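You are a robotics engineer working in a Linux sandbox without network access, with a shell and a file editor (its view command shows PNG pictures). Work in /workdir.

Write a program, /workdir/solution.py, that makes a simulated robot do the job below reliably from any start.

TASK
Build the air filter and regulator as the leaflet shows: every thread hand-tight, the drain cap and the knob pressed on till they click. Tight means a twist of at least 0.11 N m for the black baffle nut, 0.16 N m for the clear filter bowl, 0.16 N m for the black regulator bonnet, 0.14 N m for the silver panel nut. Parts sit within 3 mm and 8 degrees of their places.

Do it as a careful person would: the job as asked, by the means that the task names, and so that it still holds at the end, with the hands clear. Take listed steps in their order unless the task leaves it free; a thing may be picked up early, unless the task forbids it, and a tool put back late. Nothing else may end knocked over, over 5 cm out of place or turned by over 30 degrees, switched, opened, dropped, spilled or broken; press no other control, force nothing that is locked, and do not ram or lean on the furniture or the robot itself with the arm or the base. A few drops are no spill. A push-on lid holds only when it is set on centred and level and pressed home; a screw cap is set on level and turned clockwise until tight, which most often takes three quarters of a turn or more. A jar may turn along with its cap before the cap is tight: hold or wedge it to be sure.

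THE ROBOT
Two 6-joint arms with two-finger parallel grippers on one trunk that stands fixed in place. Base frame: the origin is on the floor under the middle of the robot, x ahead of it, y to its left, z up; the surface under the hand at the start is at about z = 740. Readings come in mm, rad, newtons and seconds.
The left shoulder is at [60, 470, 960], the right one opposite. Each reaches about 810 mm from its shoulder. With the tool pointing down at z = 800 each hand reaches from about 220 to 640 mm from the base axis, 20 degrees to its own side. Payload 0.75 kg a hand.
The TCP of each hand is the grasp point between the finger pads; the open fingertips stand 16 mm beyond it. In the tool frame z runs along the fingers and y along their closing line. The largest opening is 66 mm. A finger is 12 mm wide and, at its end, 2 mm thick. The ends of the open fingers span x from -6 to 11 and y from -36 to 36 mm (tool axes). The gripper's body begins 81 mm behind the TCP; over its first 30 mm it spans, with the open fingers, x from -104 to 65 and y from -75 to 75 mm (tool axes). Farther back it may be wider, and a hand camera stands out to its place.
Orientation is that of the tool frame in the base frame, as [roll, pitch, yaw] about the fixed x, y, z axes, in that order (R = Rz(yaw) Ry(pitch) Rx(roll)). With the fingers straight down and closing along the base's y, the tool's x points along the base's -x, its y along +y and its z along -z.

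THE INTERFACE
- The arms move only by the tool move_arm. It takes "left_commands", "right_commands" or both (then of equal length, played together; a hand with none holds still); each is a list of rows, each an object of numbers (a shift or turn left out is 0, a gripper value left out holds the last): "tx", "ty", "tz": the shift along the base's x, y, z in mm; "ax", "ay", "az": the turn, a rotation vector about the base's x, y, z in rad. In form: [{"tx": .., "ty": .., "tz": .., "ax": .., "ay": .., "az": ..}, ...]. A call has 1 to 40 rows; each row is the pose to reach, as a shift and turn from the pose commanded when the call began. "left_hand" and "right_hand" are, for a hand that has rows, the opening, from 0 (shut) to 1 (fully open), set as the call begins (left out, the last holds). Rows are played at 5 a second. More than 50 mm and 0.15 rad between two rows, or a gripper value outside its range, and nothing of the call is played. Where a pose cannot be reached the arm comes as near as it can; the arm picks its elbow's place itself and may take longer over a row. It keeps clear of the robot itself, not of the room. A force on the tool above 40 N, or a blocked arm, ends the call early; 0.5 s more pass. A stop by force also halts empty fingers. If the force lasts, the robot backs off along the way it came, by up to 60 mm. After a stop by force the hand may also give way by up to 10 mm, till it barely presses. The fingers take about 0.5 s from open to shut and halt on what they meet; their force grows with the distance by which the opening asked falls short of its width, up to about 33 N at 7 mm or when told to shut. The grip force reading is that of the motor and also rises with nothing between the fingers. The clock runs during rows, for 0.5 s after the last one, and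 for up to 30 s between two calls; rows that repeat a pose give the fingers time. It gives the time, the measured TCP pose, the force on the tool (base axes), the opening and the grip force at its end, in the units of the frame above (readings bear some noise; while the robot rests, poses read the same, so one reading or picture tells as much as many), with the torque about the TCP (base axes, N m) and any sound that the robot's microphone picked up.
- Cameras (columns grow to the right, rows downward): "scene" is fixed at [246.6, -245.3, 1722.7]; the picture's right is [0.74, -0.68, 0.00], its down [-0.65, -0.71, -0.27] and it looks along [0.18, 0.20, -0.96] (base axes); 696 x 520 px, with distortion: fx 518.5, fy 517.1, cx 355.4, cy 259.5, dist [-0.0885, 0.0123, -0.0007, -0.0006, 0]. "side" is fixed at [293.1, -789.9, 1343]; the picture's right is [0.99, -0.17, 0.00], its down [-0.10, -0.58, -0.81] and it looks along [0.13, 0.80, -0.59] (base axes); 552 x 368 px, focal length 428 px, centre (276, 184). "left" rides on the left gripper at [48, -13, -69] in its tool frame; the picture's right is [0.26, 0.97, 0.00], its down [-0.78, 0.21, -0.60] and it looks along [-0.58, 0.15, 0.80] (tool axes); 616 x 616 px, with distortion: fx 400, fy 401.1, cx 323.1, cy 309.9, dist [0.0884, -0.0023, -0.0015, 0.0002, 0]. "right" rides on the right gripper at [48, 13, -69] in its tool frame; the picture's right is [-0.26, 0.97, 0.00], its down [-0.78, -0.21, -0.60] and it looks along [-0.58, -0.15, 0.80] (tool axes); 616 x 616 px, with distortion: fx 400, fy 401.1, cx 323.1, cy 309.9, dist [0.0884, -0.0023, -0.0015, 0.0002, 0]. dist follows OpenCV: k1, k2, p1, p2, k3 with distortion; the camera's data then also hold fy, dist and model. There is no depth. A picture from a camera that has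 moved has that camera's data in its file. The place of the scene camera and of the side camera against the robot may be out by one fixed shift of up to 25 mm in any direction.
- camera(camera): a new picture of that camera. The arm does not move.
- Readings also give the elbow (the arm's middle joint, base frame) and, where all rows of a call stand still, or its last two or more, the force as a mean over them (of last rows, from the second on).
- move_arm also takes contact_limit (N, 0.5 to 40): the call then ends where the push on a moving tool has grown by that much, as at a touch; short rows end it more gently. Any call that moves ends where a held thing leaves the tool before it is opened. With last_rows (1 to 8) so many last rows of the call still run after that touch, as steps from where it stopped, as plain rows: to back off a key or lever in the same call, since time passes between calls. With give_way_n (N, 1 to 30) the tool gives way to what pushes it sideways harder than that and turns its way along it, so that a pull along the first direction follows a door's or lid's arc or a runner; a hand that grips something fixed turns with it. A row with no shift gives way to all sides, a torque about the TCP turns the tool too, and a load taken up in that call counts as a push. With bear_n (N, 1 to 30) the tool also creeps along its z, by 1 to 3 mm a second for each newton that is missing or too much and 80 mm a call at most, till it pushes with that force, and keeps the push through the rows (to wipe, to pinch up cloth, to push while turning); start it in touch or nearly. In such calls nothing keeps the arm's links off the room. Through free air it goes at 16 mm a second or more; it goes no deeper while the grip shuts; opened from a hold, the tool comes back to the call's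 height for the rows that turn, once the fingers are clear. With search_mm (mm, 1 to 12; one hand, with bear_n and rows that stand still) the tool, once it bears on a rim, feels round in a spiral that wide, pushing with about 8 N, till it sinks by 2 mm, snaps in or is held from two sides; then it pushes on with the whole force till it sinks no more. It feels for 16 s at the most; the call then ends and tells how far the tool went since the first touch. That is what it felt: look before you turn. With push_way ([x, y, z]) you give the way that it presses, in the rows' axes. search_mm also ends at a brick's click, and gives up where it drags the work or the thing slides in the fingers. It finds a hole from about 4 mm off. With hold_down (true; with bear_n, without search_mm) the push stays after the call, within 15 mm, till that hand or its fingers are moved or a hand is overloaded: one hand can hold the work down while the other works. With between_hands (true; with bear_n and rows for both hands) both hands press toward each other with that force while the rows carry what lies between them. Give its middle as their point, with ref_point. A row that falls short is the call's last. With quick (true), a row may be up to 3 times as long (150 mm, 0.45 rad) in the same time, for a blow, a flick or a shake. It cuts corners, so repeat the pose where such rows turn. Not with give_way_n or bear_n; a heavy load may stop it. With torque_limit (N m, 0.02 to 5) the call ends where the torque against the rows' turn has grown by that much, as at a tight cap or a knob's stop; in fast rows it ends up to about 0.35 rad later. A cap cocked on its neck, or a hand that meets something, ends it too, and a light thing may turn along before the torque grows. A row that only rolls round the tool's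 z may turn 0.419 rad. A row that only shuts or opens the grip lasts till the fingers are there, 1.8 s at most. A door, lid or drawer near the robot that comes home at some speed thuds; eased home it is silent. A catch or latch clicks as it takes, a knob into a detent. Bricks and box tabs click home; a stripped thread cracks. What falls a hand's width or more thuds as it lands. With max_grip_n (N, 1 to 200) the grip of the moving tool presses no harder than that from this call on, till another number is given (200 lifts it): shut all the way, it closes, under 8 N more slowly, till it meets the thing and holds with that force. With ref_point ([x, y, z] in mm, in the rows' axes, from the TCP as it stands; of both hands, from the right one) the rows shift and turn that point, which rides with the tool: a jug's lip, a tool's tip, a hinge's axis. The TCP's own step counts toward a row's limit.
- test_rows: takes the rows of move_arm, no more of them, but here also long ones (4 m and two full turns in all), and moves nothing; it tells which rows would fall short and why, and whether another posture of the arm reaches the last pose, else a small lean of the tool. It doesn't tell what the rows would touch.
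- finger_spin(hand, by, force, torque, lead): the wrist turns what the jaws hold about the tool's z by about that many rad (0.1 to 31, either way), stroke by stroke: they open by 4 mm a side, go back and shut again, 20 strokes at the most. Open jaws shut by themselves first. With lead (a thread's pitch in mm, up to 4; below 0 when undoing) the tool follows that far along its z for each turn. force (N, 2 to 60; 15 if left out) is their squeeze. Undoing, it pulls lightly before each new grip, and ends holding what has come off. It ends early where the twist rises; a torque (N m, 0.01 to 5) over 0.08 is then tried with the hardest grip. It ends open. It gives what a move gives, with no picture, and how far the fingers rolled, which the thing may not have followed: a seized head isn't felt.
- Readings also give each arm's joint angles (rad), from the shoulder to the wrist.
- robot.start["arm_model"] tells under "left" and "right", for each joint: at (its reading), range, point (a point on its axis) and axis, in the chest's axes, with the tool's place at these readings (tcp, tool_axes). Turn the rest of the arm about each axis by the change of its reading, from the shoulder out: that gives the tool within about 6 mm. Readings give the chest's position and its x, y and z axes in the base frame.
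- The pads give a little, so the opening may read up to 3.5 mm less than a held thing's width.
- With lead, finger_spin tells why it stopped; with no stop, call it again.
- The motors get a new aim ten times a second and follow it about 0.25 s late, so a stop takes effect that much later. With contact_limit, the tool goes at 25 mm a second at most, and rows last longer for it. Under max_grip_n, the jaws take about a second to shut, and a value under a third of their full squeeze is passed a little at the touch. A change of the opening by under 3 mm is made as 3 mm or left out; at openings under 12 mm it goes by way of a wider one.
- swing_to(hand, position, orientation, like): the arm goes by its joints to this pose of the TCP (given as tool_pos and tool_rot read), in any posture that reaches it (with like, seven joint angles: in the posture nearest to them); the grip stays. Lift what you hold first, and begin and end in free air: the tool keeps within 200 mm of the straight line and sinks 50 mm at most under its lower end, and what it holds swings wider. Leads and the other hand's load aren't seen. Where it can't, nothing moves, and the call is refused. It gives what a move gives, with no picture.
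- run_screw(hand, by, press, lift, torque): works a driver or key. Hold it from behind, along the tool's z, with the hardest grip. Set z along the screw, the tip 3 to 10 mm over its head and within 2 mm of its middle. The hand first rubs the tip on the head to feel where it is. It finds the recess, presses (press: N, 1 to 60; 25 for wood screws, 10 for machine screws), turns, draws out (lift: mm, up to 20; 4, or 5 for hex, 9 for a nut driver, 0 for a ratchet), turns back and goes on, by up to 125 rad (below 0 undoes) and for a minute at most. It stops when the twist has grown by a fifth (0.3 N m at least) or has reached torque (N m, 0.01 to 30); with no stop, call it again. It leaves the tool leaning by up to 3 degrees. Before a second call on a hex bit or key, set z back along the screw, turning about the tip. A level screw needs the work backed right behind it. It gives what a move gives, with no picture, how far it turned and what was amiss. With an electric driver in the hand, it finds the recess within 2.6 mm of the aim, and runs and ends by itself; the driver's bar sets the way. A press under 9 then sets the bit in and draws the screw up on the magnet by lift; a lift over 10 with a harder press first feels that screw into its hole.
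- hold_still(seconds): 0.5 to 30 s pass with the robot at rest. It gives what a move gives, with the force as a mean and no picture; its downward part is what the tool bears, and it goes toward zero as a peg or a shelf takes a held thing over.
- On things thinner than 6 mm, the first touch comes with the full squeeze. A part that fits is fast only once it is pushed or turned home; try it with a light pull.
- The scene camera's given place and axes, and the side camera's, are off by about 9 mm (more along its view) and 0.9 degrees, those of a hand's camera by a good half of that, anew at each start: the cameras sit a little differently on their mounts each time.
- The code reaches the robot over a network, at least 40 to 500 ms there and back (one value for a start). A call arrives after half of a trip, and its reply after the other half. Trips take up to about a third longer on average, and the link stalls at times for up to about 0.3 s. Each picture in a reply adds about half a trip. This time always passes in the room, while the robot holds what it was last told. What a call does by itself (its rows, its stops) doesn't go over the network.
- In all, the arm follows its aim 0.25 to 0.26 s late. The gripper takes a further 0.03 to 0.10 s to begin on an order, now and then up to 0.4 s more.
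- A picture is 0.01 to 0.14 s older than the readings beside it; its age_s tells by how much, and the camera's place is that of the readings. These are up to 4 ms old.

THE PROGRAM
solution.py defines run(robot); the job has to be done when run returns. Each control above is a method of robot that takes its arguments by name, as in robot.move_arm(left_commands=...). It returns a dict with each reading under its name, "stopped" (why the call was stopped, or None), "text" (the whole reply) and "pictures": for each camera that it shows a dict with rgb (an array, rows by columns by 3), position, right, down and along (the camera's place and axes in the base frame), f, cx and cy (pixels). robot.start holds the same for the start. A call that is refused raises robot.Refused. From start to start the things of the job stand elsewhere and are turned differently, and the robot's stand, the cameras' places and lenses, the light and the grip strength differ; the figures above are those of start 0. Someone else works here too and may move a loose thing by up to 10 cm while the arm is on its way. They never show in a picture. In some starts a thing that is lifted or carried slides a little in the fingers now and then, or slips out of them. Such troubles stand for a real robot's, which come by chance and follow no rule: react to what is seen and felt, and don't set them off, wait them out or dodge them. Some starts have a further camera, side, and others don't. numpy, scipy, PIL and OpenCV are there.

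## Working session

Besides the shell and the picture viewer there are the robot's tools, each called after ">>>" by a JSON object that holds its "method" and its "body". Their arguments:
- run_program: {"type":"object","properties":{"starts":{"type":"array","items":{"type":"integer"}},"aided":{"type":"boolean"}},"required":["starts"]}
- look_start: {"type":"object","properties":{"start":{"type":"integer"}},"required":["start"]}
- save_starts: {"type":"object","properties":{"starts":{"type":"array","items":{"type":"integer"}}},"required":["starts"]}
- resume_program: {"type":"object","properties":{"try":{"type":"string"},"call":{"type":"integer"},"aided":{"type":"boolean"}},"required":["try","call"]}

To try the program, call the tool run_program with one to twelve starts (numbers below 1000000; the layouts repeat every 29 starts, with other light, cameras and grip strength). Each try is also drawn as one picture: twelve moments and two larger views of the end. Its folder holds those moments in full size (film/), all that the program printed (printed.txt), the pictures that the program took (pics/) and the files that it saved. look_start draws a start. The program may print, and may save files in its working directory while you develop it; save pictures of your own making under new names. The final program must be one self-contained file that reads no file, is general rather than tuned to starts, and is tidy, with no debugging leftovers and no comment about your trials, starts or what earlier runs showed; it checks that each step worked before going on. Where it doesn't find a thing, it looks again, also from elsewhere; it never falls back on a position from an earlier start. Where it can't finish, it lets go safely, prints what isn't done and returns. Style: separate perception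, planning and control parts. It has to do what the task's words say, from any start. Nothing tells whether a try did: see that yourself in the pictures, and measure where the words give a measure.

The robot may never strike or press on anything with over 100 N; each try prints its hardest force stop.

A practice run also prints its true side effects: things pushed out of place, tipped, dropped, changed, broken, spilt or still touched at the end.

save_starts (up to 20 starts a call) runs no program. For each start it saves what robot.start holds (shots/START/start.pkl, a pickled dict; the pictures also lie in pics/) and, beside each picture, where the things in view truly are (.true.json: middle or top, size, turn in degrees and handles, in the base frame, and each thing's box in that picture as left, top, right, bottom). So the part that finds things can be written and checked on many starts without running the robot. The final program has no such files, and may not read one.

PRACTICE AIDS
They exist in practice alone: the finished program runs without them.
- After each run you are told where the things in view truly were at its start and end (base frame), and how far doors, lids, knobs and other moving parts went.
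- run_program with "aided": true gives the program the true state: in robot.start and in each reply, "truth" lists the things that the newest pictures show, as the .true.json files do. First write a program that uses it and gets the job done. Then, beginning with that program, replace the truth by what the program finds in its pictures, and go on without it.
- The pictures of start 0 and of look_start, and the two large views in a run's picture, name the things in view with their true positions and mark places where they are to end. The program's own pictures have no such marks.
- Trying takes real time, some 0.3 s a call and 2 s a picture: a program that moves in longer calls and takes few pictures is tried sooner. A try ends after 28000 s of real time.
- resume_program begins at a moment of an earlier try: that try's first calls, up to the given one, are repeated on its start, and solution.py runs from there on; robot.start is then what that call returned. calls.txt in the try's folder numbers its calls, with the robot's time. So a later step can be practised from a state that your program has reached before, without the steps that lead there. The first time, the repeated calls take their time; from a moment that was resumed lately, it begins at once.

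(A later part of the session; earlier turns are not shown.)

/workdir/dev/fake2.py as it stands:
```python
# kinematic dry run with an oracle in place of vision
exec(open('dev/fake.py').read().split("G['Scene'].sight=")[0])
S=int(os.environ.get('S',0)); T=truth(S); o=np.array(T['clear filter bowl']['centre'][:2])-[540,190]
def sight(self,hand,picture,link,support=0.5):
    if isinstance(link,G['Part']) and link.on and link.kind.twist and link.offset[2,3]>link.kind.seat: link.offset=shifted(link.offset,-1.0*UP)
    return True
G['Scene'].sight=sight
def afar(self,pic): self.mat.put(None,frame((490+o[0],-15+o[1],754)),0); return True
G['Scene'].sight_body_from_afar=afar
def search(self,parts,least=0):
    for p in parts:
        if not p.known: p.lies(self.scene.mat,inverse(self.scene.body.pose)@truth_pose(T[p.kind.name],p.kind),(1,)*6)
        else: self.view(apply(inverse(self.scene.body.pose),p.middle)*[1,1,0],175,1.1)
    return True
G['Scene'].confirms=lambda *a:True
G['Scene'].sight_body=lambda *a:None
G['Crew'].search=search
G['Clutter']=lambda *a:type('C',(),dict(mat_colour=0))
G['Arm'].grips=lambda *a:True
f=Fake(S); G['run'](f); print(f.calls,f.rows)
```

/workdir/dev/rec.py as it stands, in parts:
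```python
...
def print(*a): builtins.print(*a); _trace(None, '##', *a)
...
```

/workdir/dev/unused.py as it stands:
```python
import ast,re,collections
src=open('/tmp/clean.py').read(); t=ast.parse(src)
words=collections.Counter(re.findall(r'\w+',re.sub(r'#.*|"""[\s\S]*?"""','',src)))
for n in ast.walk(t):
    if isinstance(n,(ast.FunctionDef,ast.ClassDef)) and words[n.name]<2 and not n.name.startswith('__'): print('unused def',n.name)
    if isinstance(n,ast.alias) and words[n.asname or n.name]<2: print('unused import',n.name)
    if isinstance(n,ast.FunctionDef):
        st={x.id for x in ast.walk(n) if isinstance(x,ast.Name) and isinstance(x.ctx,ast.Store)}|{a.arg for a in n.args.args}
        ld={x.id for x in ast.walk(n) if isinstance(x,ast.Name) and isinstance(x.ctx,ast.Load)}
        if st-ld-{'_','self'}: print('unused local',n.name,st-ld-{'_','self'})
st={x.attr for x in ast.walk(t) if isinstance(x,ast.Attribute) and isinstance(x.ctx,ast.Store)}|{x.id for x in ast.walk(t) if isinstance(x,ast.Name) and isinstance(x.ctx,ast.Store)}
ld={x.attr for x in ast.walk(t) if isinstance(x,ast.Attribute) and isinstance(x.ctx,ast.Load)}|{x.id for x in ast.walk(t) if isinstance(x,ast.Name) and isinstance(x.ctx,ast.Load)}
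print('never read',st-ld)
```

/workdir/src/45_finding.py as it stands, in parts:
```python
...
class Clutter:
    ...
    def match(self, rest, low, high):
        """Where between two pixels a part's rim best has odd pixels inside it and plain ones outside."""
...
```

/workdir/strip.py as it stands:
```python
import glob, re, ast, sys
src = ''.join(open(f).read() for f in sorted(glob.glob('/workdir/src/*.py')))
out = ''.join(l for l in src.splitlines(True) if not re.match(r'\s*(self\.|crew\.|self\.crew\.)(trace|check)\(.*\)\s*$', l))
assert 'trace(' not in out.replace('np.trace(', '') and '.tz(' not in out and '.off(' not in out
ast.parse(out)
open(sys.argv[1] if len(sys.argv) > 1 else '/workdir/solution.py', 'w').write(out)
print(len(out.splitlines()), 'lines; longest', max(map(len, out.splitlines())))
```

```bash
cd /workdir && python3 - <<'EOF'
import glob,re,numpy as np
tot=0
for f in sorted(glob.glob('runs/04[0126]*/trace.txt')):
    seq=[];prev=''
    lines=open(f).read().splitlines()
    for i,l in enumerate(lines+['']):
        m=re.match(r'(\d+)\s+miss \w+ \[(.*)\]',l)
        if m and (not seq or int(m[1])==seq[-1][0]+1): seq.append((int(m[1]),[float(x) for x in m[2].split()]))
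        else:
            if seq:
                tot+=1
                z=[s[1][2] for s in seq]
                if any(v>3.2 for v in z[1:]): print(f.split('/')[1],seq[0][0],z,'|',l[:90])
            seq=[(int(m[1]),[float(x) for x in m[2].split()])] if m else []
print(tot)
EOF
```

```text
040_start10 916 [-1.6, 2.0, 3.9, 3.7] | 920 pick right h6/w46/r14 t35 s20 c0 44.2
040_start2 400 [-0.4, 4.0, 1.7, 2.1] | 414 turn 16 6.2 [4.0, 3.0, 1.0] 21.6
040_start5 940 [-6.5, 3.6, 3.7, -2.3] | 955 turn 16 4.7 [4.0, 4.0, 6.0, 5.0, 5.0] 44.2
041_start45 482 [-4.2, -1.6, 6.2, 0.0] | 492 turn 16 1.7 [1.0, 1.0, 2.0, 1.0, 2.0, 8.0] 21.7
041_start45 496 [-3.4, 0.8, -1.7, 11.4] | 500 ## Setback, black baffle nut: the fingers did not get hold of it
041_start45 512 [6.8, -1.9, -3.3, 5.4] | 523  miss right [-0.3 -1.  -6.4 -0.2  0.5 -0.2]
041_start45 523 [-6.4, 8.3, -0.8] | 545 turn 37.3 1.2 [4.0, 5.0, 2.0, 2.0, 3.0, 6.0, 4.0, 5.0, 5.0, 0.0, -2.0, 3.0, 14.0, 14.0
041_start59 755 [-1.8, 3.6, 3.1, -0.6] | 762 turn 16 4.3 [2.0, 6.0, 4.0] 49.4
041_start63 753 [-0.6, -1.2, 5.6, 1.3] | 763  miss right [-0.3 -0.8 -1.2  0.1  0.2 -0. ]
041_start63 876 [-0.4, -2.9, 5.1, 0.9] | 886  miss left [ 0.6 -1.4  3.8 -0.1 -0.3  0. ]
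041_start63 1149 [3.7, 3.8, -1.7] | 1151 at [0. 0.] [  0.8   0.8 136.8  -0.1  -0.2] None
041_start65 486 [-3.4, 8.5, 1.3] | 495 turn 37.3 0.5 [4.0, 7.0, -2.0, 0.0, -2.0, -3.0] 22.1
041_start65 507 [-2.2, 2.5, -1.9, 5.9] | 512 turn 37.3 -0.1 [28.0] 20.9
041_start72 404 [-3.0, 3.3, -3.8, 1.0] | 411 turn 16 6.1 [1.0, 1.0, 4.0] 22.0
041_start72 896 [-2.7, -3.6, -3.5, 3.3] | 899 at [0. 0.] [  2.2   1.5 144.   -0.3  -0.3] [-0.1 -0.  48.2  0.  -0.2]
041_start72 954 [-2.0, 4.8, 1.7, 0.1] | 961 turn 16 2.8 [0.0, 3.0, 2.0] 44.1
041_start81 923 [0.3, -1.3, 4.0, -4.0] | 937 turn 16 4.7 [2.0, 3.0, 2.0] 45.2
041_start83 952 [-3.4, -4.4, 4.0, -4.0] | 962  miss right [ 0.4  1.2  0.6  0.   0.  -0.2]
042_start67 883 [0.6, 0.5, -2.1, 6.2, -0.4] | 895  miss left [-1.2 -0.5 -0.2 -0.1  0.3  0. ]
042_start74 818 [-4.5, 3.4, 1.1, 0.1] | 822 pick right h40/w52/r14 t-110 s170 c0 51.9
042_start75 717 [-4.1, 3.3, 0.9] | 731 turn 16 3.8 [15.0, 1.0, 3.0, 7.0, 8.0] 51.8
042_start75 1040 [-3.8, -2.0, 7.5, -6.3, -2.5] | 1050 turn 16 2.3 [4.0, 3.0, 6.0, 3.0, 4.0] 45.6
042_start84 899 [-1.6, -1.7, -2.1, 3.3, -2.3] | 909 turn 16 3.3 [2.0, -4.0, 5.0, 4.0, 7.0] 49.5
042_start85 144 [2.5, 2.0, -2.5, 3.8, 0.2] | 149 push [0.1 0.9 2.5] [4.8, -2.1, 4.6]
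046_start310 168 [4.3, 4.2, 4.2] | 171 ## !! 171 move_arm stopped in row 4 (right hand): the force on the tool passed its lim
1830
```

```bash
cd /workdir && python3 - < strip.py && python3 - /tmp/clean.py < strip.py && python3 - < dev/unused.py; cp -r src src_047; (time S=2 python3 - < dev/fake2.py) 2>&1 | tail -8; python3 - < strip.py; grep -nE "open\(|pickle|truth|trace\(|start[0-9]|TODO" solution.py; df -h /workdir | tail -1
```

```text
2573 lines; longest 120
2573 lines; longest 120
unused local outline {'eye'}
never read {'_'}
The clear filter bowl is down and turns no farther, but its twist could not be felt.
The silver panel nut is down and turns no farther, but its twist could not be felt.
All parts are home.
898 6021

real	0m45.825s
user	0m45.582s
sys	0m0.636s
2573 lines; longest 120
/dev/vda        252G  5.7G   76G   8% /
```

>>> {"method": "run_program", "body": {"starts": [96,97,98,99,100,101,102,103,104]}}

```text
start 96: the program ran to its end; ended at 2020 s after 1155 calls; force stops 0; side effects: none; picture: runs/047_start96/film.png
truly, at the start (base frame, mm): red bowl seal middle [345.0, 120.0, 761.0], turned -90.0 degrees; white swirl vane middle [345.0, 200.0, 758.0], turned -90.0 degrees; bronze filter element middle [345.0, 275.0, 768.0], turned -90.0 degrees; black bowl guard middle [465.0, 275.0, 782.0], turned -90.0 degrees; small valve spring middle [305.0, -94.0, 763.0], turned -170.0 degrees; brass poppet middle [297.0, -213.0, 767.0], turned -90.0 degrees; white valve seat middle [345.0, -300.0, 763.0], turned -90.0 degrees; black diaphragm middle [410.0, -308.0, 759.0], turned -150.0 degrees; green main spring middle [570.0, 14.0, 768.0], turned 16.0 degrees; steel spring button middle [637.0, -324.0, 747.0],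 turned 115.0 degrees; black baffle nut middle [590.0, 66.0, 759.0], turned -169.0 degrees; clear filter bowl middle [540.0, 190.0, 800.0], turned -90.0 degrees; orange drain cap middle [430.0, 195.0, 759.0], turned -90.0 degrees; black regulator bonnet middle [491.0, -308.0, 778.0], turned -103.0 degrees; silver panel nut middle [562.0, -227.0, 757.0], turned 120.0 degrees; blue adjusting knob middle [480.0, -217.0, 767.0], turned -96.0 degrees
truly, at the end (base frame, mm): red bowl seal middle [490.0, 34.0, 805.0], turned -103.0 degrees; white swirl vane middle [490.0, 33.0, 822.0], turned -59.0 degrees; bronze filter element middle [491.0, 34.0, 844.0], turned -151.0 degrees; black bowl guard middle [490.0, 33.0, 832.0], turned -87.0 degrees; small valve spring middle [491.0, -63.0, 815.0], turned 152.0 degrees; brass poppet middle [491.0, -63.0, 832.0], turned -90.0 degrees; white valve seat middle [491.0, -63.0, 827.0], turned -45.0 degrees; black diaphragm middle [491.0, -62.0, 846.0], turned -116.0 degrees; green main spring middle [490.0, -63.0, 859.0], turned -104.0 degrees; steel spring button middle [491.0, -63.0, 876.0], turned -70.0 degrees; clear filter bowl middle [491.0, 33.0, 855.0], turned -109.0 degrees; orange drain cap middle [491.0, 33.0, 901.0], turned -89.0 degrees; black regulator bonnet middle [491.0, -63.0, 847.0], turned -162.0 degrees; silver panel nut middle [491.0, -63.0, 856.0], turned 145.0 degrees; blue adjusting knob middle [491.0, -63.0, 880.0], turned -87.0 degrees
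All parts are home.

start 97: the program ran to its end; ended at 2495 s after 1386 calls; force stops 0; side effects: none; picture: runs/047_start97/film.png
truly, at the start (base frame, mm): red bowl seal middle [395.0, 20.0, 761.0], turned -90.0 degrees; white swirl vane middle [395.0, 100.0, 758.0], turned -90.0 degrees; bronze filter element middle [395.0, 175.0, 768.0], turned -90.0 degrees; black bowl guard middle [515.0, 175.0, 782.0], turned -90.0 degrees; small valve spring middle [461.0, -265.0, 763.0], turned 102.0 degrees; brass poppet middle [370.0, -227.0, 767.0], turned -160.0 degrees; white valve seat middle [395.0, -400.0, 763.0], turned -90.0 degrees; black diaphragm middle [629.0, -86.0, 759.0], turned -73.0 degrees; green main spring middle [480.0, -325.0, 768.0], turned -90.0 degrees; steel spring button middle [379.0, -135.0, 759.0], turned -106.0 degrees; black baffle nut middle [331.0, 60.0, 754.0], turned 120.0 degrees; clear filter bowl middle [590.0, 90.0, 800.0], turned -90.0 degrees; orange drain cap middle [480.0, 95.0, 759.0], turned -90.0 degrees; black regulator bonnet middle [549.0, -399.0, 778.0], turned 7.0 degrees; silver panel nut middle [729.0, -381.0, 745.0], turned 118.0 degrees; blue adjusting knob middle [594.0, -291.0, 767.0], turned -139.0 degrees
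truly, at the end (base frame, mm): red bowl seal middle [539.0, -66.0, 804.0], turned -167.0 degrees; white swirl vane middle [540.0, -66.0, 822.0], turned -106.0 degrees; bronze filter element middle [540.0, -65.0, 844.0], turned -127.0 degrees; black bowl guard middle [540.0, -66.0, 832.0], turned 168.0 degrees; small valve spring middle [541.0, -161.0, 815.0], turned 97.0 degrees; brass poppet middle [540.0, -161.0, 832.0], turned -138.0 degrees; white valve seat middle [540.0, -161.0, 827.0], turned -70.0 degrees; black diaphragm middle [541.0, -161.0, 846.0], turned 128.0 degrees; green main spring middle [541.0, -161.0, 859.0], turned -60.0 degrees; steel spring button middle [540.0, -161.0, 876.0], turned -114.0 degrees; black baffle nut middle [540.0, -66.0, 867.0], turned -12.0 degrees; clear filter bowl middle [540.0, -66.0, 855.0], turned -130.0 degrees; orange drain cap middle [540.0, -66.0, 901.0], turned -97.0 degrees; black regulator bonnet middle [540.0, -162.0, 847.0], turned 74.0 degrees; silver panel nut middle [540.0, -162.0, 856.0], turned 117.0 degrees; blue adjusting knob middle [540.0, -162.0, 880.0], turned -132.0 degrees
Setback, red bowl seal: it did not go home
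Setback, red bowl seal: it did not go home
Setback, red bowl seal: it did not go home
Setback, red bowl seal: it did not go home
Setback, red bowl seal: it is not where it was
All parts are home.

start 98: the program ran to its end; ended at 2187 s after 1192 calls; force stops 0; side effects: none; picture: runs/047_start98/film.png
truly, at the start (base frame, mm): red bowl seal middle [345.0, 120.0, 761.0], turned -90.0 degrees; white swirl vane middle [345.0, 200.0, 758.0], turned -90.0 degrees; bronze filter element middle [345.0, 275.0, 768.0], turned -90.0 degrees; black bowl guard middle [465.0, 275.0, 782.0], turned -90.0 degrees; small valve spring middle [277.0, -105.0, 751.0], turned -146.0 degrees; brass poppet middle [373.0, -144.0, 767.0], turned 18.0 degrees; white valve seat middle [345.0, -300.0, 763.0], turned -90.0 degrees; black diaphragm middle [493.0, 129.0, 759.0], turned -89.0 degrees; green main spring middle [434.0, -190.0, 768.0], turned -10.0 degrees; steel spring button middle [417.0, -321.0, 759.0], turned 29.0 degrees; black baffle nut middle [586.0, 287.0, 759.0], turned -101.0 degrees; clear filter bowl middle [540.0, 190.0, 800.0], turned -90.0 degrees; orange drain cap middle [430.0, 195.0, 759.0], turned -90.0 degrees; black regulator bonnet middle [564.0, -359.0, 767.0], turned -94.0 degrees; silver panel nut middle [591.0, -27.0, 757.0], turned -37.0 degrees; blue adjusting knob middle [535.0, -271.0, 767.0], turned 105.0 degrees
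truly, at the end (base frame, mm): red bowl seal middle [490.0, 33.0, 804.0], turned -105.0 degrees; white swirl vane middle [490.0, 33.0, 822.0], turned -140.0 degrees; bronze filter element middle [490.0, 34.0, 844.0], turned -152.0 degrees; black bowl guard middle [490.0, 34.0, 832.0], turned -126.0 degrees; small valve spring middle [491.0, -62.0, 815.0], turned 122.0 degrees; brass poppet middle [491.0, -62.0, 832.0], turned 26.0 degrees; white valve seat middle [490.0, -62.0, 827.0], turned -40.0 degrees; black diaphragm middle [491.0, -62.0, 846.0], turned -121.0 degrees; green main spring middle [491.0, -62.0, 859.0], turned 6.0 degrees; steel spring button middle [490.0, -63.0, 876.0], turned 69.0 degrees; black baffle nut middle [490.0, 34.0, 867.0], turned -135.0 degrees; clear filter bowl middle [490.0, 34.0, 855.0], turned -106.0 degrees; orange drain cap middle [490.0, 34.0, 901.0], turned -115.0 degrees; black regulator bonnet middle [490.0, -62.0, 847.0], turned -159.0 degrees; silver panel nut middle [490.0, -62.0, 856.0], turned 109.0 degrees; blue adjusting knob middle [490.0, -62.0, 880.0], turned 125.0 degrees
Setback, red bowl seal: it did not go home
Setback, green main spring: stopped in row 5 (right hand): the held thing left the tool; the commanded pose is now the measured one
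All parts are home.

start 99: the program ran to its end; ended at 1905 s after 1070 calls; force stops 0; side effects: none; picture: runs/047_start99/film.png
truly, at the start (base frame, mm): red bowl seal middle [345.0, 120.0, 761.0], turned -90.0 degrees; white swirl vane middle [345.0, 200.0, 758.0], turned -90.0 degrees; bronze filter element middle [345.0, 275.0, 768.0], turned -90.0 degrees; black bowl guard middle [465.0, 275.0, 782.0], turned -90.0 degrees; small valve spring middle [362.0, -213.0, 763.0], turned -78.0 degrees; brass poppet middle [369.0, -82.0, 767.0], turned -178.0 degrees; white valve seat middle [345.0, -300.0, 763.0], turned -90.0 degrees; black diaphragm middle [437.0, -197.0, 759.0], turned -39.0 degrees; green main spring middle [435.0, -307.0, 768.0], turned -59.0 degrees; steel spring button middle [296.0, -47.0, 759.0], turned 37.0 degrees; black baffle nut middle [308.0, 30.0, 759.0], turned -63.0 degrees; clear filter bowl middle [540.0, 190.0, 800.0], turned -90.0 degrees; orange drain cap middle [430.0, 195.0, 759.0], turned -90.0 degrees; black regulator bonnet middle [510.0, -336.0, 778.0], turned -84.0 degrees; silver panel nut middle [623.0, -102.0, 745.0], turned 113.0 degrees; blue adjusting knob middle [618.0, -245.0, 761.0], turned 112.0 degrees
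truly, at the end (base frame, mm): red bowl seal middle [490.0, 34.0, 805.0], turned -95.0 degrees; white swirl vane middle [490.0, 34.0, 822.0], turned -139.0 degrees; bronze filter element middle [491.0, 34.0, 844.0], turned -151.0 degrees; black bowl guard middle [490.0, 34.0, 832.0], turned -141.0 degrees; small valve spring middle [490.0, -62.0, 815.0], turned -73.0 degrees; brass poppet middle [490.0, -62.0, 832.0], turned 172.0 degrees; white valve seat middle [491.0, -62.0, 827.0], turned -49.0 degrees; black diaphragm middle [490.0, -61.0, 846.0], turned -25.0 degrees; green main spring middle [490.0, -61.0, 859.0], turned -38.0 degrees; steel spring button middle [491.0, -61.0, 876.0], turned 6.0 degrees; black baffle nut middle [490.0, 33.0, 867.0], turned -64.0 degrees; clear filter bowl middle [490.0, 33.0, 855.0], turned -112.0 degrees; orange drain cap middle [490.0, 33.0, 901.0], turned -119.0 degrees; black regulator bonnet middle [490.0, -63.0, 847.0], turned -131.0 degrees; silver panel nut middle [490.0, -63.0, 856.0], turned 134.0 degrees; blue adjusting knob middle [490.0, -63.0, 880.0], turned 143.0 degrees
All parts are home.

start 100: the program ran to its end; ended at 1941 s after 1128 calls; force stops 0; side effects: none; picture: runs/047_start100/film.png
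truly, at the start (base frame, mm): red bowl seal middle [345.0, 120.0, 761.0], turned -90.0 degrees; white swirl vane middle [345.0, 200.0, 758.0], turned -90.0 degrees; bronze filter element middle [345.0, 275.0, 768.0], turned -90.0 degrees; black bowl guard middle [465.0, 275.0, 782.0], turned -90.0 degrees; small valve spring middle [399.0, -88.0, 763.0], turned -115.0 degrees; brass poppet middle [316.0, -182.0, 767.0], turned 136.0 degrees; white valve seat middle [345.0, -300.0, 763.0], turned -90.0 degrees; black diaphragm middle [334.0, -37.0, 759.0], turned -9.0 degrees; green main spring middle [274.0, -301.0, 751.0], turned -93.0 degrees; steel spring button middle [416.0, -270.0, 759.0], turned -54.0 degrees; black baffle nut middle [553.0, 281.0, 759.0], turned -73.0 degrees; clear filter bowl middle [540.0, 190.0, 800.0], turned -90.0 degrees; orange drain cap middle [430.0, 195.0, 759.0], turned -90.0 degrees; black regulator bonnet middle [502.0, -326.0, 778.0], turned 109.0 degrees; silver panel nut middle [591.0, -79.0, 757.0], turned 142.0 degrees; blue adjusting knob middle [623.0, -268.0, 755.0], turned -93.0 degrees
truly, at the end (base frame, mm): red bowl seal middle [491.0, 33.0, 804.0], turned -104.0 degrees; white swirl vane middle [492.0, 32.0, 822.0], turned -59.0 degrees; bronze filter element middle [490.0, 33.0, 844.0], turned -58.0 degrees; black bowl guard middle [491.0, 33.0, 832.0], turned -90.0 degrees; small valve spring middle [491.0, -63.0, 815.0], turned -120.0 degrees; brass poppet middle [490.0, -64.0, 832.0], turned 125.0 degrees; white valve seat middle [489.0, -63.0, 827.0], turned -133.0 degrees; black diaphragm middle [490.0, -63.0, 846.0], turned -32.0 degrees; green main spring middle [490.0, -63.0, 859.0], turned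 -36.0 degrees; steel spring button middle [490.0, -62.0, 876.0], turned -65.0 degrees; black baffle nut middle [491.0, 33.0, 867.0], turned -59.0 degrees; clear filter bowl middle [491.0, 33.0, 855.0], turned -127.0 degrees; orange drain cap middle [491.0, 33.0, 901.0], turned -90.0 degrees; black regulator bonnet middle [491.0, -63.0, 847.0], turned -149.0 degrees; silver panel nut middle [491.0, -63.0, 856.0], turned 44.0 degrees; blue adjusting knob middle [491.0, -63.0, 880.0], turned -64.0 degrees
All parts are home.

start 101: the program ran to its end; ended at 2240 s after 1228 calls; force stops 0; side effects: none; picture: runs/047_start101/film.png
truly, at the start (base frame, mm): red bowl seal middle [345.0, 170.0, 761.0], turned -90.0 degrees; white swirl vane middle [345.0, 250.0, 758.0], turned -90.0 degrees; bronze filter element middle [345.0, 325.0, 768.0], turned -90.0 degrees; black bowl guard middle [465.0, 325.0, 782.0], turned -90.0 degrees; small valve spring middle [276.0, -187.0, 751.0], turned -86.0 degrees; brass poppet middle [390.0, -51.0, 767.0], turned 135.0 degrees; white valve seat middle [345.0, -250.0, 763.0], turned -90.0 degrees; black diaphragm middle [420.0, -273.0, 759.0], turned -165.0 degrees; green main spring middle [430.0, -175.0, 768.0], turned -90.0 degrees; steel spring button middle [479.0, -245.0, 759.0], turned 167.0 degrees; clear filter bowl middle [540.0, 240.0, 800.0], turned -90.0 degrees; orange drain cap middle [430.0, 245.0, 759.0], turned -90.0 degrees; black regulator bonnet middle [575.0, -276.0, 778.0], turned 162.0 degrees; silver panel nut middle [485.0, -116.0, 757.0], turned 12.0 degrees; blue adjusting knob middle [631.0, -178.0, 755.0], turned -34.0 degrees; filter regulator body middle [490.0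, 35.0, 811.0], turned -90.0 degrees
truly, at the end (base frame, mm): red bowl seal middle [491.0, 83.0, 804.0], turned -111.0 degrees; white swirl vane middle [491.0, 82.0, 822.0], turned -130.0 degrees; bronze filter element middle [491.0, 83.0, 844.0], turned -111.0 degrees; black bowl guard middle [490.0, 83.0, 832.0], turned -111.0 degrees; small valve spring middle [491.0, -13.0, 815.0], turned -154.0 degrees; brass poppet middle [491.0, -13.0, 832.0], turned 132.0 degrees; white valve seat middle [492.0, -12.0, 827.0], turned -30.0 degrees; black diaphragm middle [491.0, -13.0, 846.0], turned -104.0 degrees; green main spring middle [491.0, -13.0, 859.0], turned -53.0 degrees; steel spring button middle [491.0, -13.0, 876.0], turned -143.0 degrees; clear filter bowl middle [491.0, 83.0, 855.0], turned -93.0 degrees; orange drain cap middle [491.0, 83.0, 901.0], turned -99.0 degrees; black regulator bonnet middle [491.0, -13.0, 847.0], turned -138.0 degrees; silver panel nut middle [491.0, -13.0, 856.0], turned 21.0 degrees; blue adjusting knob middle [491.0, -13.0, 880.0], turned -3.0 degrees
Setback, red bowl seal: it did not go home
Setback, clear filter bowl: stopped in row 5 (left hand): the held thing left the tool; the commanded pose is now the measured one
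All parts are home.

start 102: the program ran to its end; ended at 2198 s after 1122 calls; force stops 0; side effects: none; picture: runs/047_start102/film.png
truly, at the start (base frame, mm): red bowl seal middle [345.0, 120.0, 761.0], turned -90.0 degrees; white swirl vane middle [345.0, 200.0, 758.0], turned -90.0 degrees; bronze filter element middle [345.0, 275.0, 768.0], turned -90.0 degrees; black bowl guard middle [465.0, 275.0, 782.0], turned -90.0 degrees; small valve spring middle [392.0, -174.0, 763.0], turned -49.0 degrees; brass poppet middle [274.0, -197.0, 748.0], turned -81.0 degrees; white valve seat middle [345.0, -300.0, 763.0], turned -90.0 degrees; black diaphragm middle [440.0, -150.0, 759.0], turned -90.0 degrees; green main spring middle [400.0, -294.0, 768.0], turned 93.0 degrees; steel spring button middle [381.0, -249.0, 759.0], turned -144.0 degrees; black baffle nut middle [553.0, 322.0, 756.0], turned 114.0 degrees; clear filter bowl middle [540.0, 190.0, 800.0], turned -90.0 degrees; orange drain cap middle [430.0, 195.0, 759.0], turned -90.0 degrees; black regulator bonnet middle [499.0, -293.0, 778.0], turned 5.0 degrees; silver panel nut middle [525.0, -169.0, 757.0], turned 22.0 degrees; blue adjusting knob middle [615.0, -242.0, 761.0], turned 72.0 degrees
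truly, at the end (base frame, mm): red bowl seal middle [491.0, 33.0, 804.0], turned -104.0 degrees; white swirl vane middle [491.0, 33.0, 822.0], turned -60.0 degrees; bronze filter element middle [491.0, 34.0, 844.0], turned -134.0 degrees; black bowl guard middle [491.0, 33.0, 832.0], turned -89.0 degrees; small valve spring middle [490.0, -63.0, 815.0], turned -48.0 degrees; brass poppet middle [491.0, -63.0, 832.0], turned 115.0 degrees; white valve seat middle [491.0, -63.0, 827.0], turned -36.0 degrees; black diaphragm middle [491.0, -62.0, 846.0], turned -90.0 degrees; green main spring middle [491.0, -63.0, 859.0], turned 94.0 degrees; steel spring button middle [491.0, -63.0, 876.0], turned -115.0 degrees; black baffle nut middle [491.0, 33.0, 867.0], turned -47.0 degrees; clear filter bowl middle [491.0, 33.0, 855.0], turned -110.0 degrees; orange drain cap middle [491.0, 33.0, 901.0], turned -70.0 degrees; black regulator bonnet middle [491.0, -63.0, 847.0], turned 142.0 degrees; silver panel nut middle [491.0, -63.0, 856.0], turned 25.0 degrees; blue adjusting knob middle [491.0, -63.0, 880.0], turned 102.0 degrees
All parts are home.

start 103: the program ran to its end; ended at 2907 s after 1279 calls; force stops 0; side effects: none; picture: runs/047_start103/film.png
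truly, at the start (base frame, mm): red bowl seal middle [395.0, 20.0, 761.0], turned -90.0 degrees; white swirl vane middle [395.0, 100.0, 758.0], turned -90.0 degrees; bronze filter element middle [395.0, 175.0, 768.0], turned -90.0 degrees; black bowl guard middle [515.0, 175.0, 782.0], turned -90.0 degrees; small valve spring middle [385.0, -294.0, 763.0], turned 93.0 degrees; brass poppet middle [347.0, -184.0, 767.0], turned 172.0 degrees; white valve seat middle [395.0, -400.0, 763.0], turned -90.0 degrees; black diaphragm middle [633.0, -45.0, 759.0], turned 87.0 degrees; green main spring middle [315.0, -65.0, 751.0], turned -81.0 degrees; steel spring button middle [382.0, -145.0, 759.0], turned -146.0 degrees; black baffle nut middle [338.0, 75.0, 756.0], turned -19.0 degrees; clear filter bowl middle [590.0, 90.0, 800.0], turned -90.0 degrees; orange drain cap middle [480.0, 95.0, 759.0], turned -90.0 degrees; black regulator bonnet middle [688.0, -497.0, 766.0], turned -35.0 degrees; silver panel nut middle [675.0, -178.0, 745.0], turned 78.0 degrees; blue adjusting knob middle [672.0, -355.0, 755.0], turned -44.0 degrees
truly, at the end (base frame, mm): red bowl seal middle [540.0, -67.0, 804.0], turned -88.0 degrees; white swirl vane middle [540.0, -67.0, 822.0], turned -110.0 degrees; bronze filter element middle [540.0, -66.0, 844.0], turned -139.0 degrees; black bowl guard middle [540.0, -67.0, 832.0], turned -29.0 degrees; small valve spring middle [541.0, -162.0, 815.0], turned 87.0 degrees; brass poppet middle [540.0, -162.0, 832.0], turned 156.0 degrees; white valve seat middle [540.0, -162.0, 827.0], turned -65.0 degrees; black diaphragm middle [540.0, -162.0, 846.0], turned -18.0 degrees; green main spring middle [540.0, -163.0, 859.0], turned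 -76.0 degrees; steel spring button middle [540.0, -162.0, 876.0], turned -156.0 degrees; black baffle nut middle [540.0, -66.0, 867.0], turned -172.0 degrees; clear filter bowl middle [540.0, -66.0, 855.0], turned -75.0 degrees; orange drain cap middle [540.0, -66.0, 901.0], turned -112.0 degrees; black regulator bonnet middle [540.0, -162.0, 847.0], turned -24.0 degrees; silver panel nut middle [540.0, -162.0, 856.0], turned 75.0 degrees; blue adjusting knob middle [540.0, -162.0, 880.0], turned -14.0 degrees
Setback, green main spring: stopped in row 7 (right hand): the held thing left the tool; the commanded pose is now the measured one
All parts are home.

start 104: the program ran to its end; ended at 2537 s after 1379 calls; force stops 0; side effects: none; picture: runs/047_start104/film.png
truly, at the start (base frame, mm): red bowl seal middle [395.0, 120.0, 761.0], turned -90.0 degrees; white swirl vane middle [395.0, 200.0, 758.0], turned -90.0 degrees; bronze filter element middle [395.0, 275.0, 768.0], turned -90.0 degrees; black bowl guard middle [515.0, 275.0, 782.0], turned -90.0 degrees; small valve spring middle [351.0, -84.0, 763.0], turned -146.0 degrees; brass poppet middle [426.0, -140.0, 767.0], turned -174.0 degrees; white valve seat middle [395.0, -300.0, 763.0], turned -90.0 degrees; black diaphragm middle [490.0, -150.0, 759.0], turned -90.0 degrees; green main spring middle [446.0, -250.0, 768.0], turned -36.0 degrees; steel spring button middle [333.0, -250.0, 747.0], turned 146.0 degrees; black baffle nut middle [329.0, 12.0, 753.0], turned 64.0 degrees; clear filter bowl middle [590.0, 190.0, 800.0], turned -90.0 degrees; orange drain cap middle [480.0, 195.0, 759.0], turned -90.0 degrees; black regulator bonnet middle [636.0, -332.0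, 778.0], turned -159.0 degrees; silver panel nut middle [605.0, -227.0, 757.0], turned -26.0 degrees; blue adjusting knob middle [610.0, -156.0, 767.0], turned -177.0 degrees
truly, at the end (base frame, mm): red bowl seal middle [540.0, 33.0, 805.0], turned -95.0 degrees; white swirl vane middle [540.0, 33.0, 822.0], turned -123.0 degrees; bronze filter element middle [540.0, 34.0, 844.0], turned -147.0 degrees; black bowl guard middle [540.0, 33.0, 832.0], turned -130.0 degrees; small valve spring middle [540.0, -63.0, 815.0], turned -164.0 degrees; brass poppet middle [540.0, -62.0, 832.0], turned 75.0 degrees; white valve seat middle [540.0, -63.0, 827.0], turned -119.0 degrees; black diaphragm middle [540.0, -63.0, 846.0], turned -89.0 degrees; green main spring middle [539.0, -63.0, 859.0], turned -68.0 degrees; steel spring button middle [539.0, -63.0, 876.0], turned -177.0 degrees; black baffle nut middle [540.0, 33.0, 867.0], turned 179.0 degrees; clear filter bowl middle [540.0, 33.0, 855.0], turned -99.0 degrees; orange drain cap middle [540.0, 33.0, 901.0], turned -135.0 degrees; black regulator bonnet middle [540.0, -63.0, 847.0], turned -155.0 degrees; silver panel nut middle [540.0, -63.0, 856.0], turned -11.0 degrees; blue adjusting knob middle [540.0, -63.0, 880.0], turned -176.0 degrees
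Setback, brass poppet: stopped in row 1 (right hand): the held thing left the tool; the commanded pose is now the measured one
Setback, steel spring button: it is not where it was
Setback, black bowl guard: stopped in row 7 (left hand): the held thing left the tool; the commanded pose is now the measured one
All parts are home.
```

```bash
cd /workdir && python3 - /tmp/clean.py < strip.py && diff /tmp/clean.py solution.py && echo same; ls runs/047_start97 | head; head -c 1500 runs/047_start97/calls.txt; for s in 96 97 98 99 100 101 102 103 104; do echo $s $(grep -c -i "snap" runs/047_start$s/calls.txt) $(grep -c -i "crack" runs/047_start$s/calls.txt) $(grep -c -i "thud" runs/047_start$s/calls.txt); done
```

```text
2573 lines; longest 120
same
calls.txt
film
film.png
pics
printed.txt
solution.py
1 2.2 s swing_to
2 3.9 s swing_to
3 4.0 s camera
4 8.4 s move_arm
5 8.4 s camera
6 12.1 s move_arm
7 12.2 s camera
8 17.9 s move_arm
9 20.5 s move_arm
10 20.6 s camera
11 25.0 s move_arm
12 25.1 s camera
13 29.5 s move_arm
14 32.8 s move_arm
15 32.8 s camera
16 40.5 s move_arm
17 42.9 s move_arm
18 43.0 s camera
19 49.5 s move_arm
20 52.1 s move_arm
21 52.2 s camera
22 62.6 s move_arm
23 65.5 s move_arm
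24 65.5 s camera
25 75.3 s move_arm
26 75.3 s camera
27 79.6 s move_arm
28 79.7 s camera
29 85.5 s move_arm
30 89.9 s move_arm
31 90.0 s camera
32 98.2 s move_arm
33 101.7 s move_arm
34 101.8 s camera
35 111.5 s move_arm
36 111.6 s camera
37 119.6 s move_arm
38 119.7 s camera
39 128.2 s move_arm
40 132.7 s move_arm
41 132.8 s camera
42 140.1 s move_arm
43 143.3 s move_arm
44 143.4 s camera
45 157.9 s move_arm
46 158.0 s camera
47 164.6 s move_arm
48 165.8 s move_arm
49 171.0 s move_arm
50 173.4 s move_arm
51 173.5 s camera
52 175.7 s move_arm
53 175.7 s camera
54 177.4 s move_arm
55 177.5 s camera
56 179.0 s move_arm
57 180.4 s move_arm
58 182.9 s move_arm
59 184.9 s move_arm
60 185.0 s camera
61 192.6 s move_arm
62 196.6 s move_arm
63 196.7 s camera
64 198.8 s move_arm
65 200.6 s move_arm
66 201.8 s move_arm
67 204.0 s move_arm
68 208.7 s move_arm
69 209.9 s move_arm
70 215.1 s move_arm
71 215.2 s camera
72 222.0 s move_arm
73 222.1 s camera
74 226.5 s move_arm
75 227.7 s move_arm
76 232.3 s move_arm
77 232.3 s camera
78 234.4 s move_arm
79 234.5 s camera
80 236.2 s move_arm
96 0 0 0
97 0 0 0
98 0 0 0
99 0 0 0
100 0 0 0
101 0 0 0
102 0 0 0
103 0 0 0
104 0 0 0
```

View /workdir/runs/047_start97/film.png

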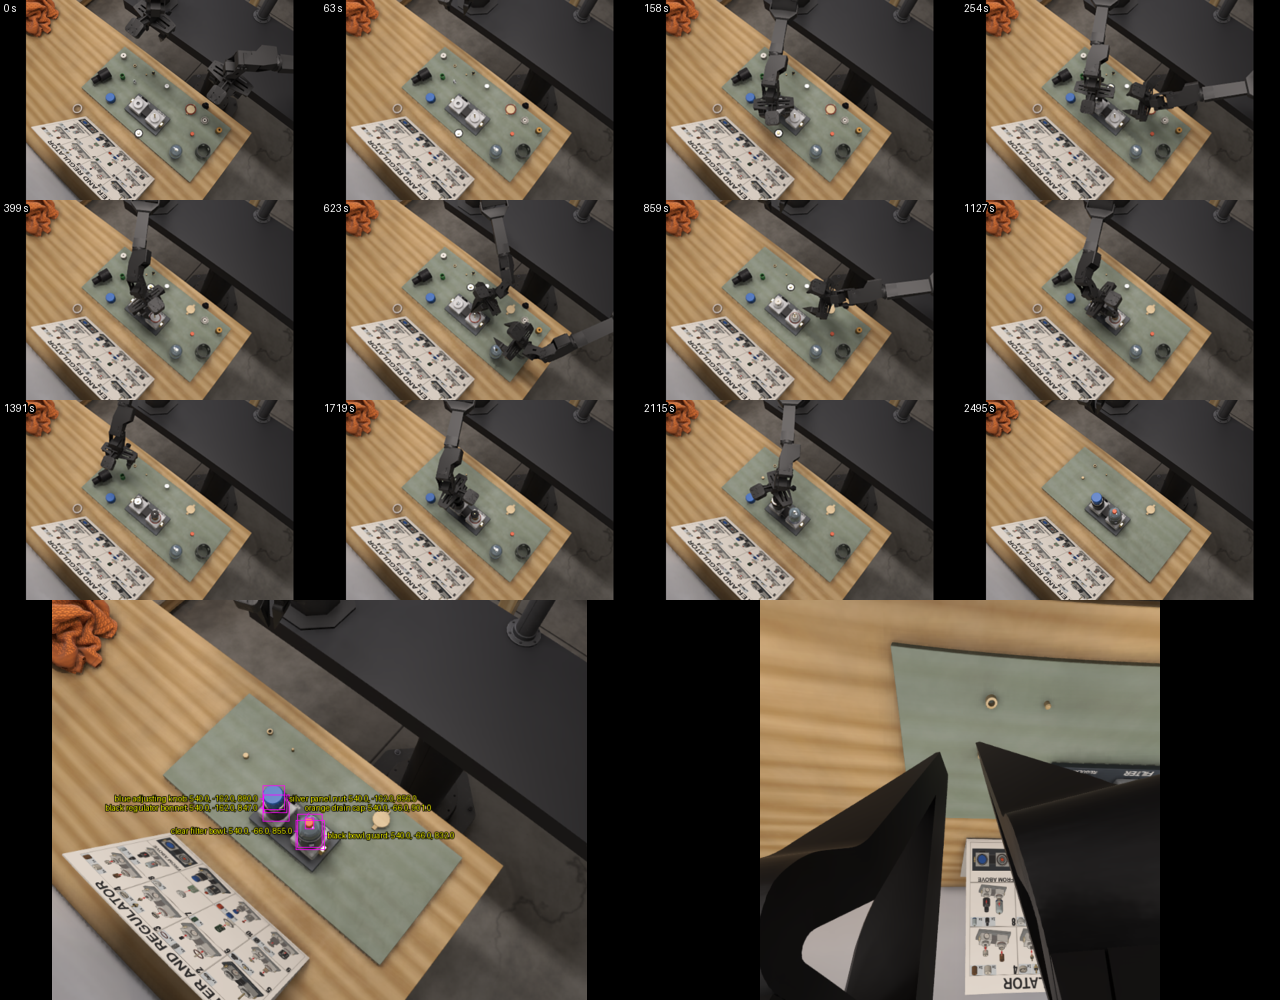

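```bash
cd /workdir && grep -h -c "seal: it did not go home" runs/039*/trace.txt runs/04[012]*/trace.txt | tr '\n' ' '; echo; ls runs/047_start97/pics/*.png | sed -n '1,110p' | xargs -n1 basename | tr '\n' ' '; echo; awk 'NR>=80 && NR<=330 {printf "%s:%s%s ", $1, int($2), substr($4,1,1)}' runs/047_start97/calls.txt; echo; cat sheet.py
```

```text
0 0 0 0 0 1 0 0 4 0 0 0 0 0 0 0 0 0 0 0 0 0 0 0 0 1 0 0 0 0 0 0 0 0 0 1 
000_left.png 000_right.png 000_scene.png 000_side.png 003_scene.png 005_left.png 008_left.png 012_right.png 015_right.png 019_left.png 023_right.png 027_left.png 031_right.png 034_right.png 036_right.png 040_left.png 044_right.png 047_right.png 050_right.png 054_left.png 058_right.png 061_right.png 067_right.png 069_right.png 071_right.png 077_right.png 081_right.png 091_right.png 093_right.png 098_right.png 100_right.png 1010_right.png 1019_right.png 1024_right.png 1029_left.png 102_right.png 1033_left.png 1035_left.png 1037_left.png 1045_left.png 1048_left.png 1049_right.png 1051_left.png 1052_right.png 1055_left.png 1056_right.png 1063_left.png 1064_right.png 1068_left.png 1069_right.png 1073_right.png 109_right.png 1100_right.png 1121_right.png 1139_right.png 113_right.png 114_left.png 1151_right.png 1156_right.png 1161_right.png 1165_right.png 1167_right.png 1169_right.png 116_right.png 1173_right.png 1177_right.png 1178_left.png 117_left.png 1180_right.png 1181_left.png 1186_right.png 1187_left.png 1191_right.png 1192_left.png 1196_left.png 1197_right.png 1200_right.png 120_right.png 121_left.png 1226_right.png 123_right.png 1240_right.png 124_left.png 1254_right.png 1265_right.png 1276_right.png 1285_right.png 1291_right.png 1296_left.png 129_left.png 1300_left.png 1302_left.png 1304_left.png 130_right.png 1311_left.png 1315_left.png 1316_right.png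 1317_left.png 1318_right.png 1322_left.png 1323_right.png 1330_left.png 1331_right.png 1335_left.png 1336_right.png 1339_right.png 133_left.png 1343_right.png 1345_right.png 1347_right.png 
80:236m 81:236c 82:237m 83:239m 84:240m 85:242m 86:244m 87:244c 88:248m 89:254m 90:254c 91:254c 92:256m 93:256c 94:256c 95:258m 96:260m 97:260c 98:260c 99:262m 100:263c 101:263c 102:264m 103:266m 104:268m 105:268c 106:268c 107:272m 108:276m 109:276c 110:285m 111:286m 112:291m 113:291c 114:293m 115:293c 116:295m 117:295c 118:297m 119:298m 120:299m 121:301m 122:302m 123:303m 124:305m 125:307m 126:309m 127:309c 128:314m 129:319m 130:319c 131:319c 132:321m 133:321c 134:321c 135:323m 136:325m 137:325c 138:325c 139:327m 140:328m 141:330m 142:330c 143:330c 144:336m 145:337m 146:338m 147:345m 148:345c 149:347m 150:347c 151:348m 152:351m 153:352m 154:354m 155:355m 156:357m 157:357c 158:359m 159:363m 160:368m 161:369m 162:372m 163:372c 164:372c 165:378m 166:379m 167:381m 168:385m 169:385c 170:387m 171:387c 172:388m 173:390m 174:393m 175:394m 176:395m 177:396m 178:399m 179:399c 180:400m 181:404m 182:410m 183:411m 184:414m 185:414c 186:414c 187:420m 188:421m 189:423m 190:427m 191:427c 192:429m 193:429c 194:430m 195:432m 196:434m 197:436m 198:437m 199:438m 200:440m 201:440c 202:442m 203:446m 204:451m 205:452m 206:455m 207:455c 208:455c 209:461m 210:462m 211:463m 212:467m 213:467c 214:469m 215:469c 216:471m 217:473m 218:475m 219:476m 220:477m 221:479m 222:479c 223:481m 224:485m 225:490m 226:491m 227:495m 228:495c 229:495c 230:502m 231:507m 232:512m 233:512c 234:513c 235:527m 236:528m 237:529m 238:532m 239:532c 240:534m 241:539m 242:540m 243:545m 244:549m 245:549c 246:549c 247:556m 248:561m 249:566m 250:566c 251:566c 252:580m 253:581m 254:583m 255:586m 256:586c 257:588m 258:588c 259:590m 260:590c 261:591m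 262:593m 263:594m 264:595m 265:597m 266:599m 267:599c 268:608m 269:610m 270:614m 271:614c 272:615c 273:617m 274:617c 275:617c 276:619m 277:621m 278:622m 279:623m 280:623c 281:623c 282:625m 283:626m 284:628m 285:628c 286:628c 287:633m 288:634m 289:636m 290:641m 291:641c 292:643m 293:643c 294:644m 295:646m 296:647m 297:648m 298:651m 299:652m 300:654m 301:655m 302:656m 303:659m 304:659c 305:660m 306:661m 307:665m 308:665c 309:671m 310:677m 311:680m 312:680c 313:680c 314:687m 315:688m 316:692m 317:692c 318:694m 319:694c 320:696m 321:696c 322:698m 323:699m 324:701m 325:703m 326:703c 327:708m 328:713m 329:713c 330:714c 
import sys, cv2, numpy as np
def sheet(paths, out, cols, scale=1.0, labels=None):
    ims=[]
    for i,p in enumerate(paths):
        im=cv2.imread(p) if isinstance(p,str) else p
        if im is None: continue
        im=cv2.resize(im,None,fx=scale,fy=scale,interpolation=cv2.INTER_AREA if scale<1 else cv2.INTER_CUBIC)
        lab = labels[i] if labels else (p[-30:] if isinstance(p,str) else str(i))
        cv2.putText(im,lab,(3,14),cv2.FONT_HERSHEY_SIMPLEX,0.45,(0,255,255),1)
        ims.append(im)
    h=max(i.shape[0] for i in ims); w=max(i.shape[1] for i in ims)
    rows=(len(ims)+cols-1)//cols
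    S=np.zeros((rows*h,cols*w,3),np.uint8)
    for k,im in enumerate(ims):
        r,c=divmod(k,cols); S[r*h:r*h+im.shape[0],c*w:c*w+im.shape[1]]=im
    cv2.imwrite(out,S)
if __name__=='__main__':
    sheet(sys.argv[4:],sys.argv[1],int(sys.argv[2]),float(sys.argv[3]))
```

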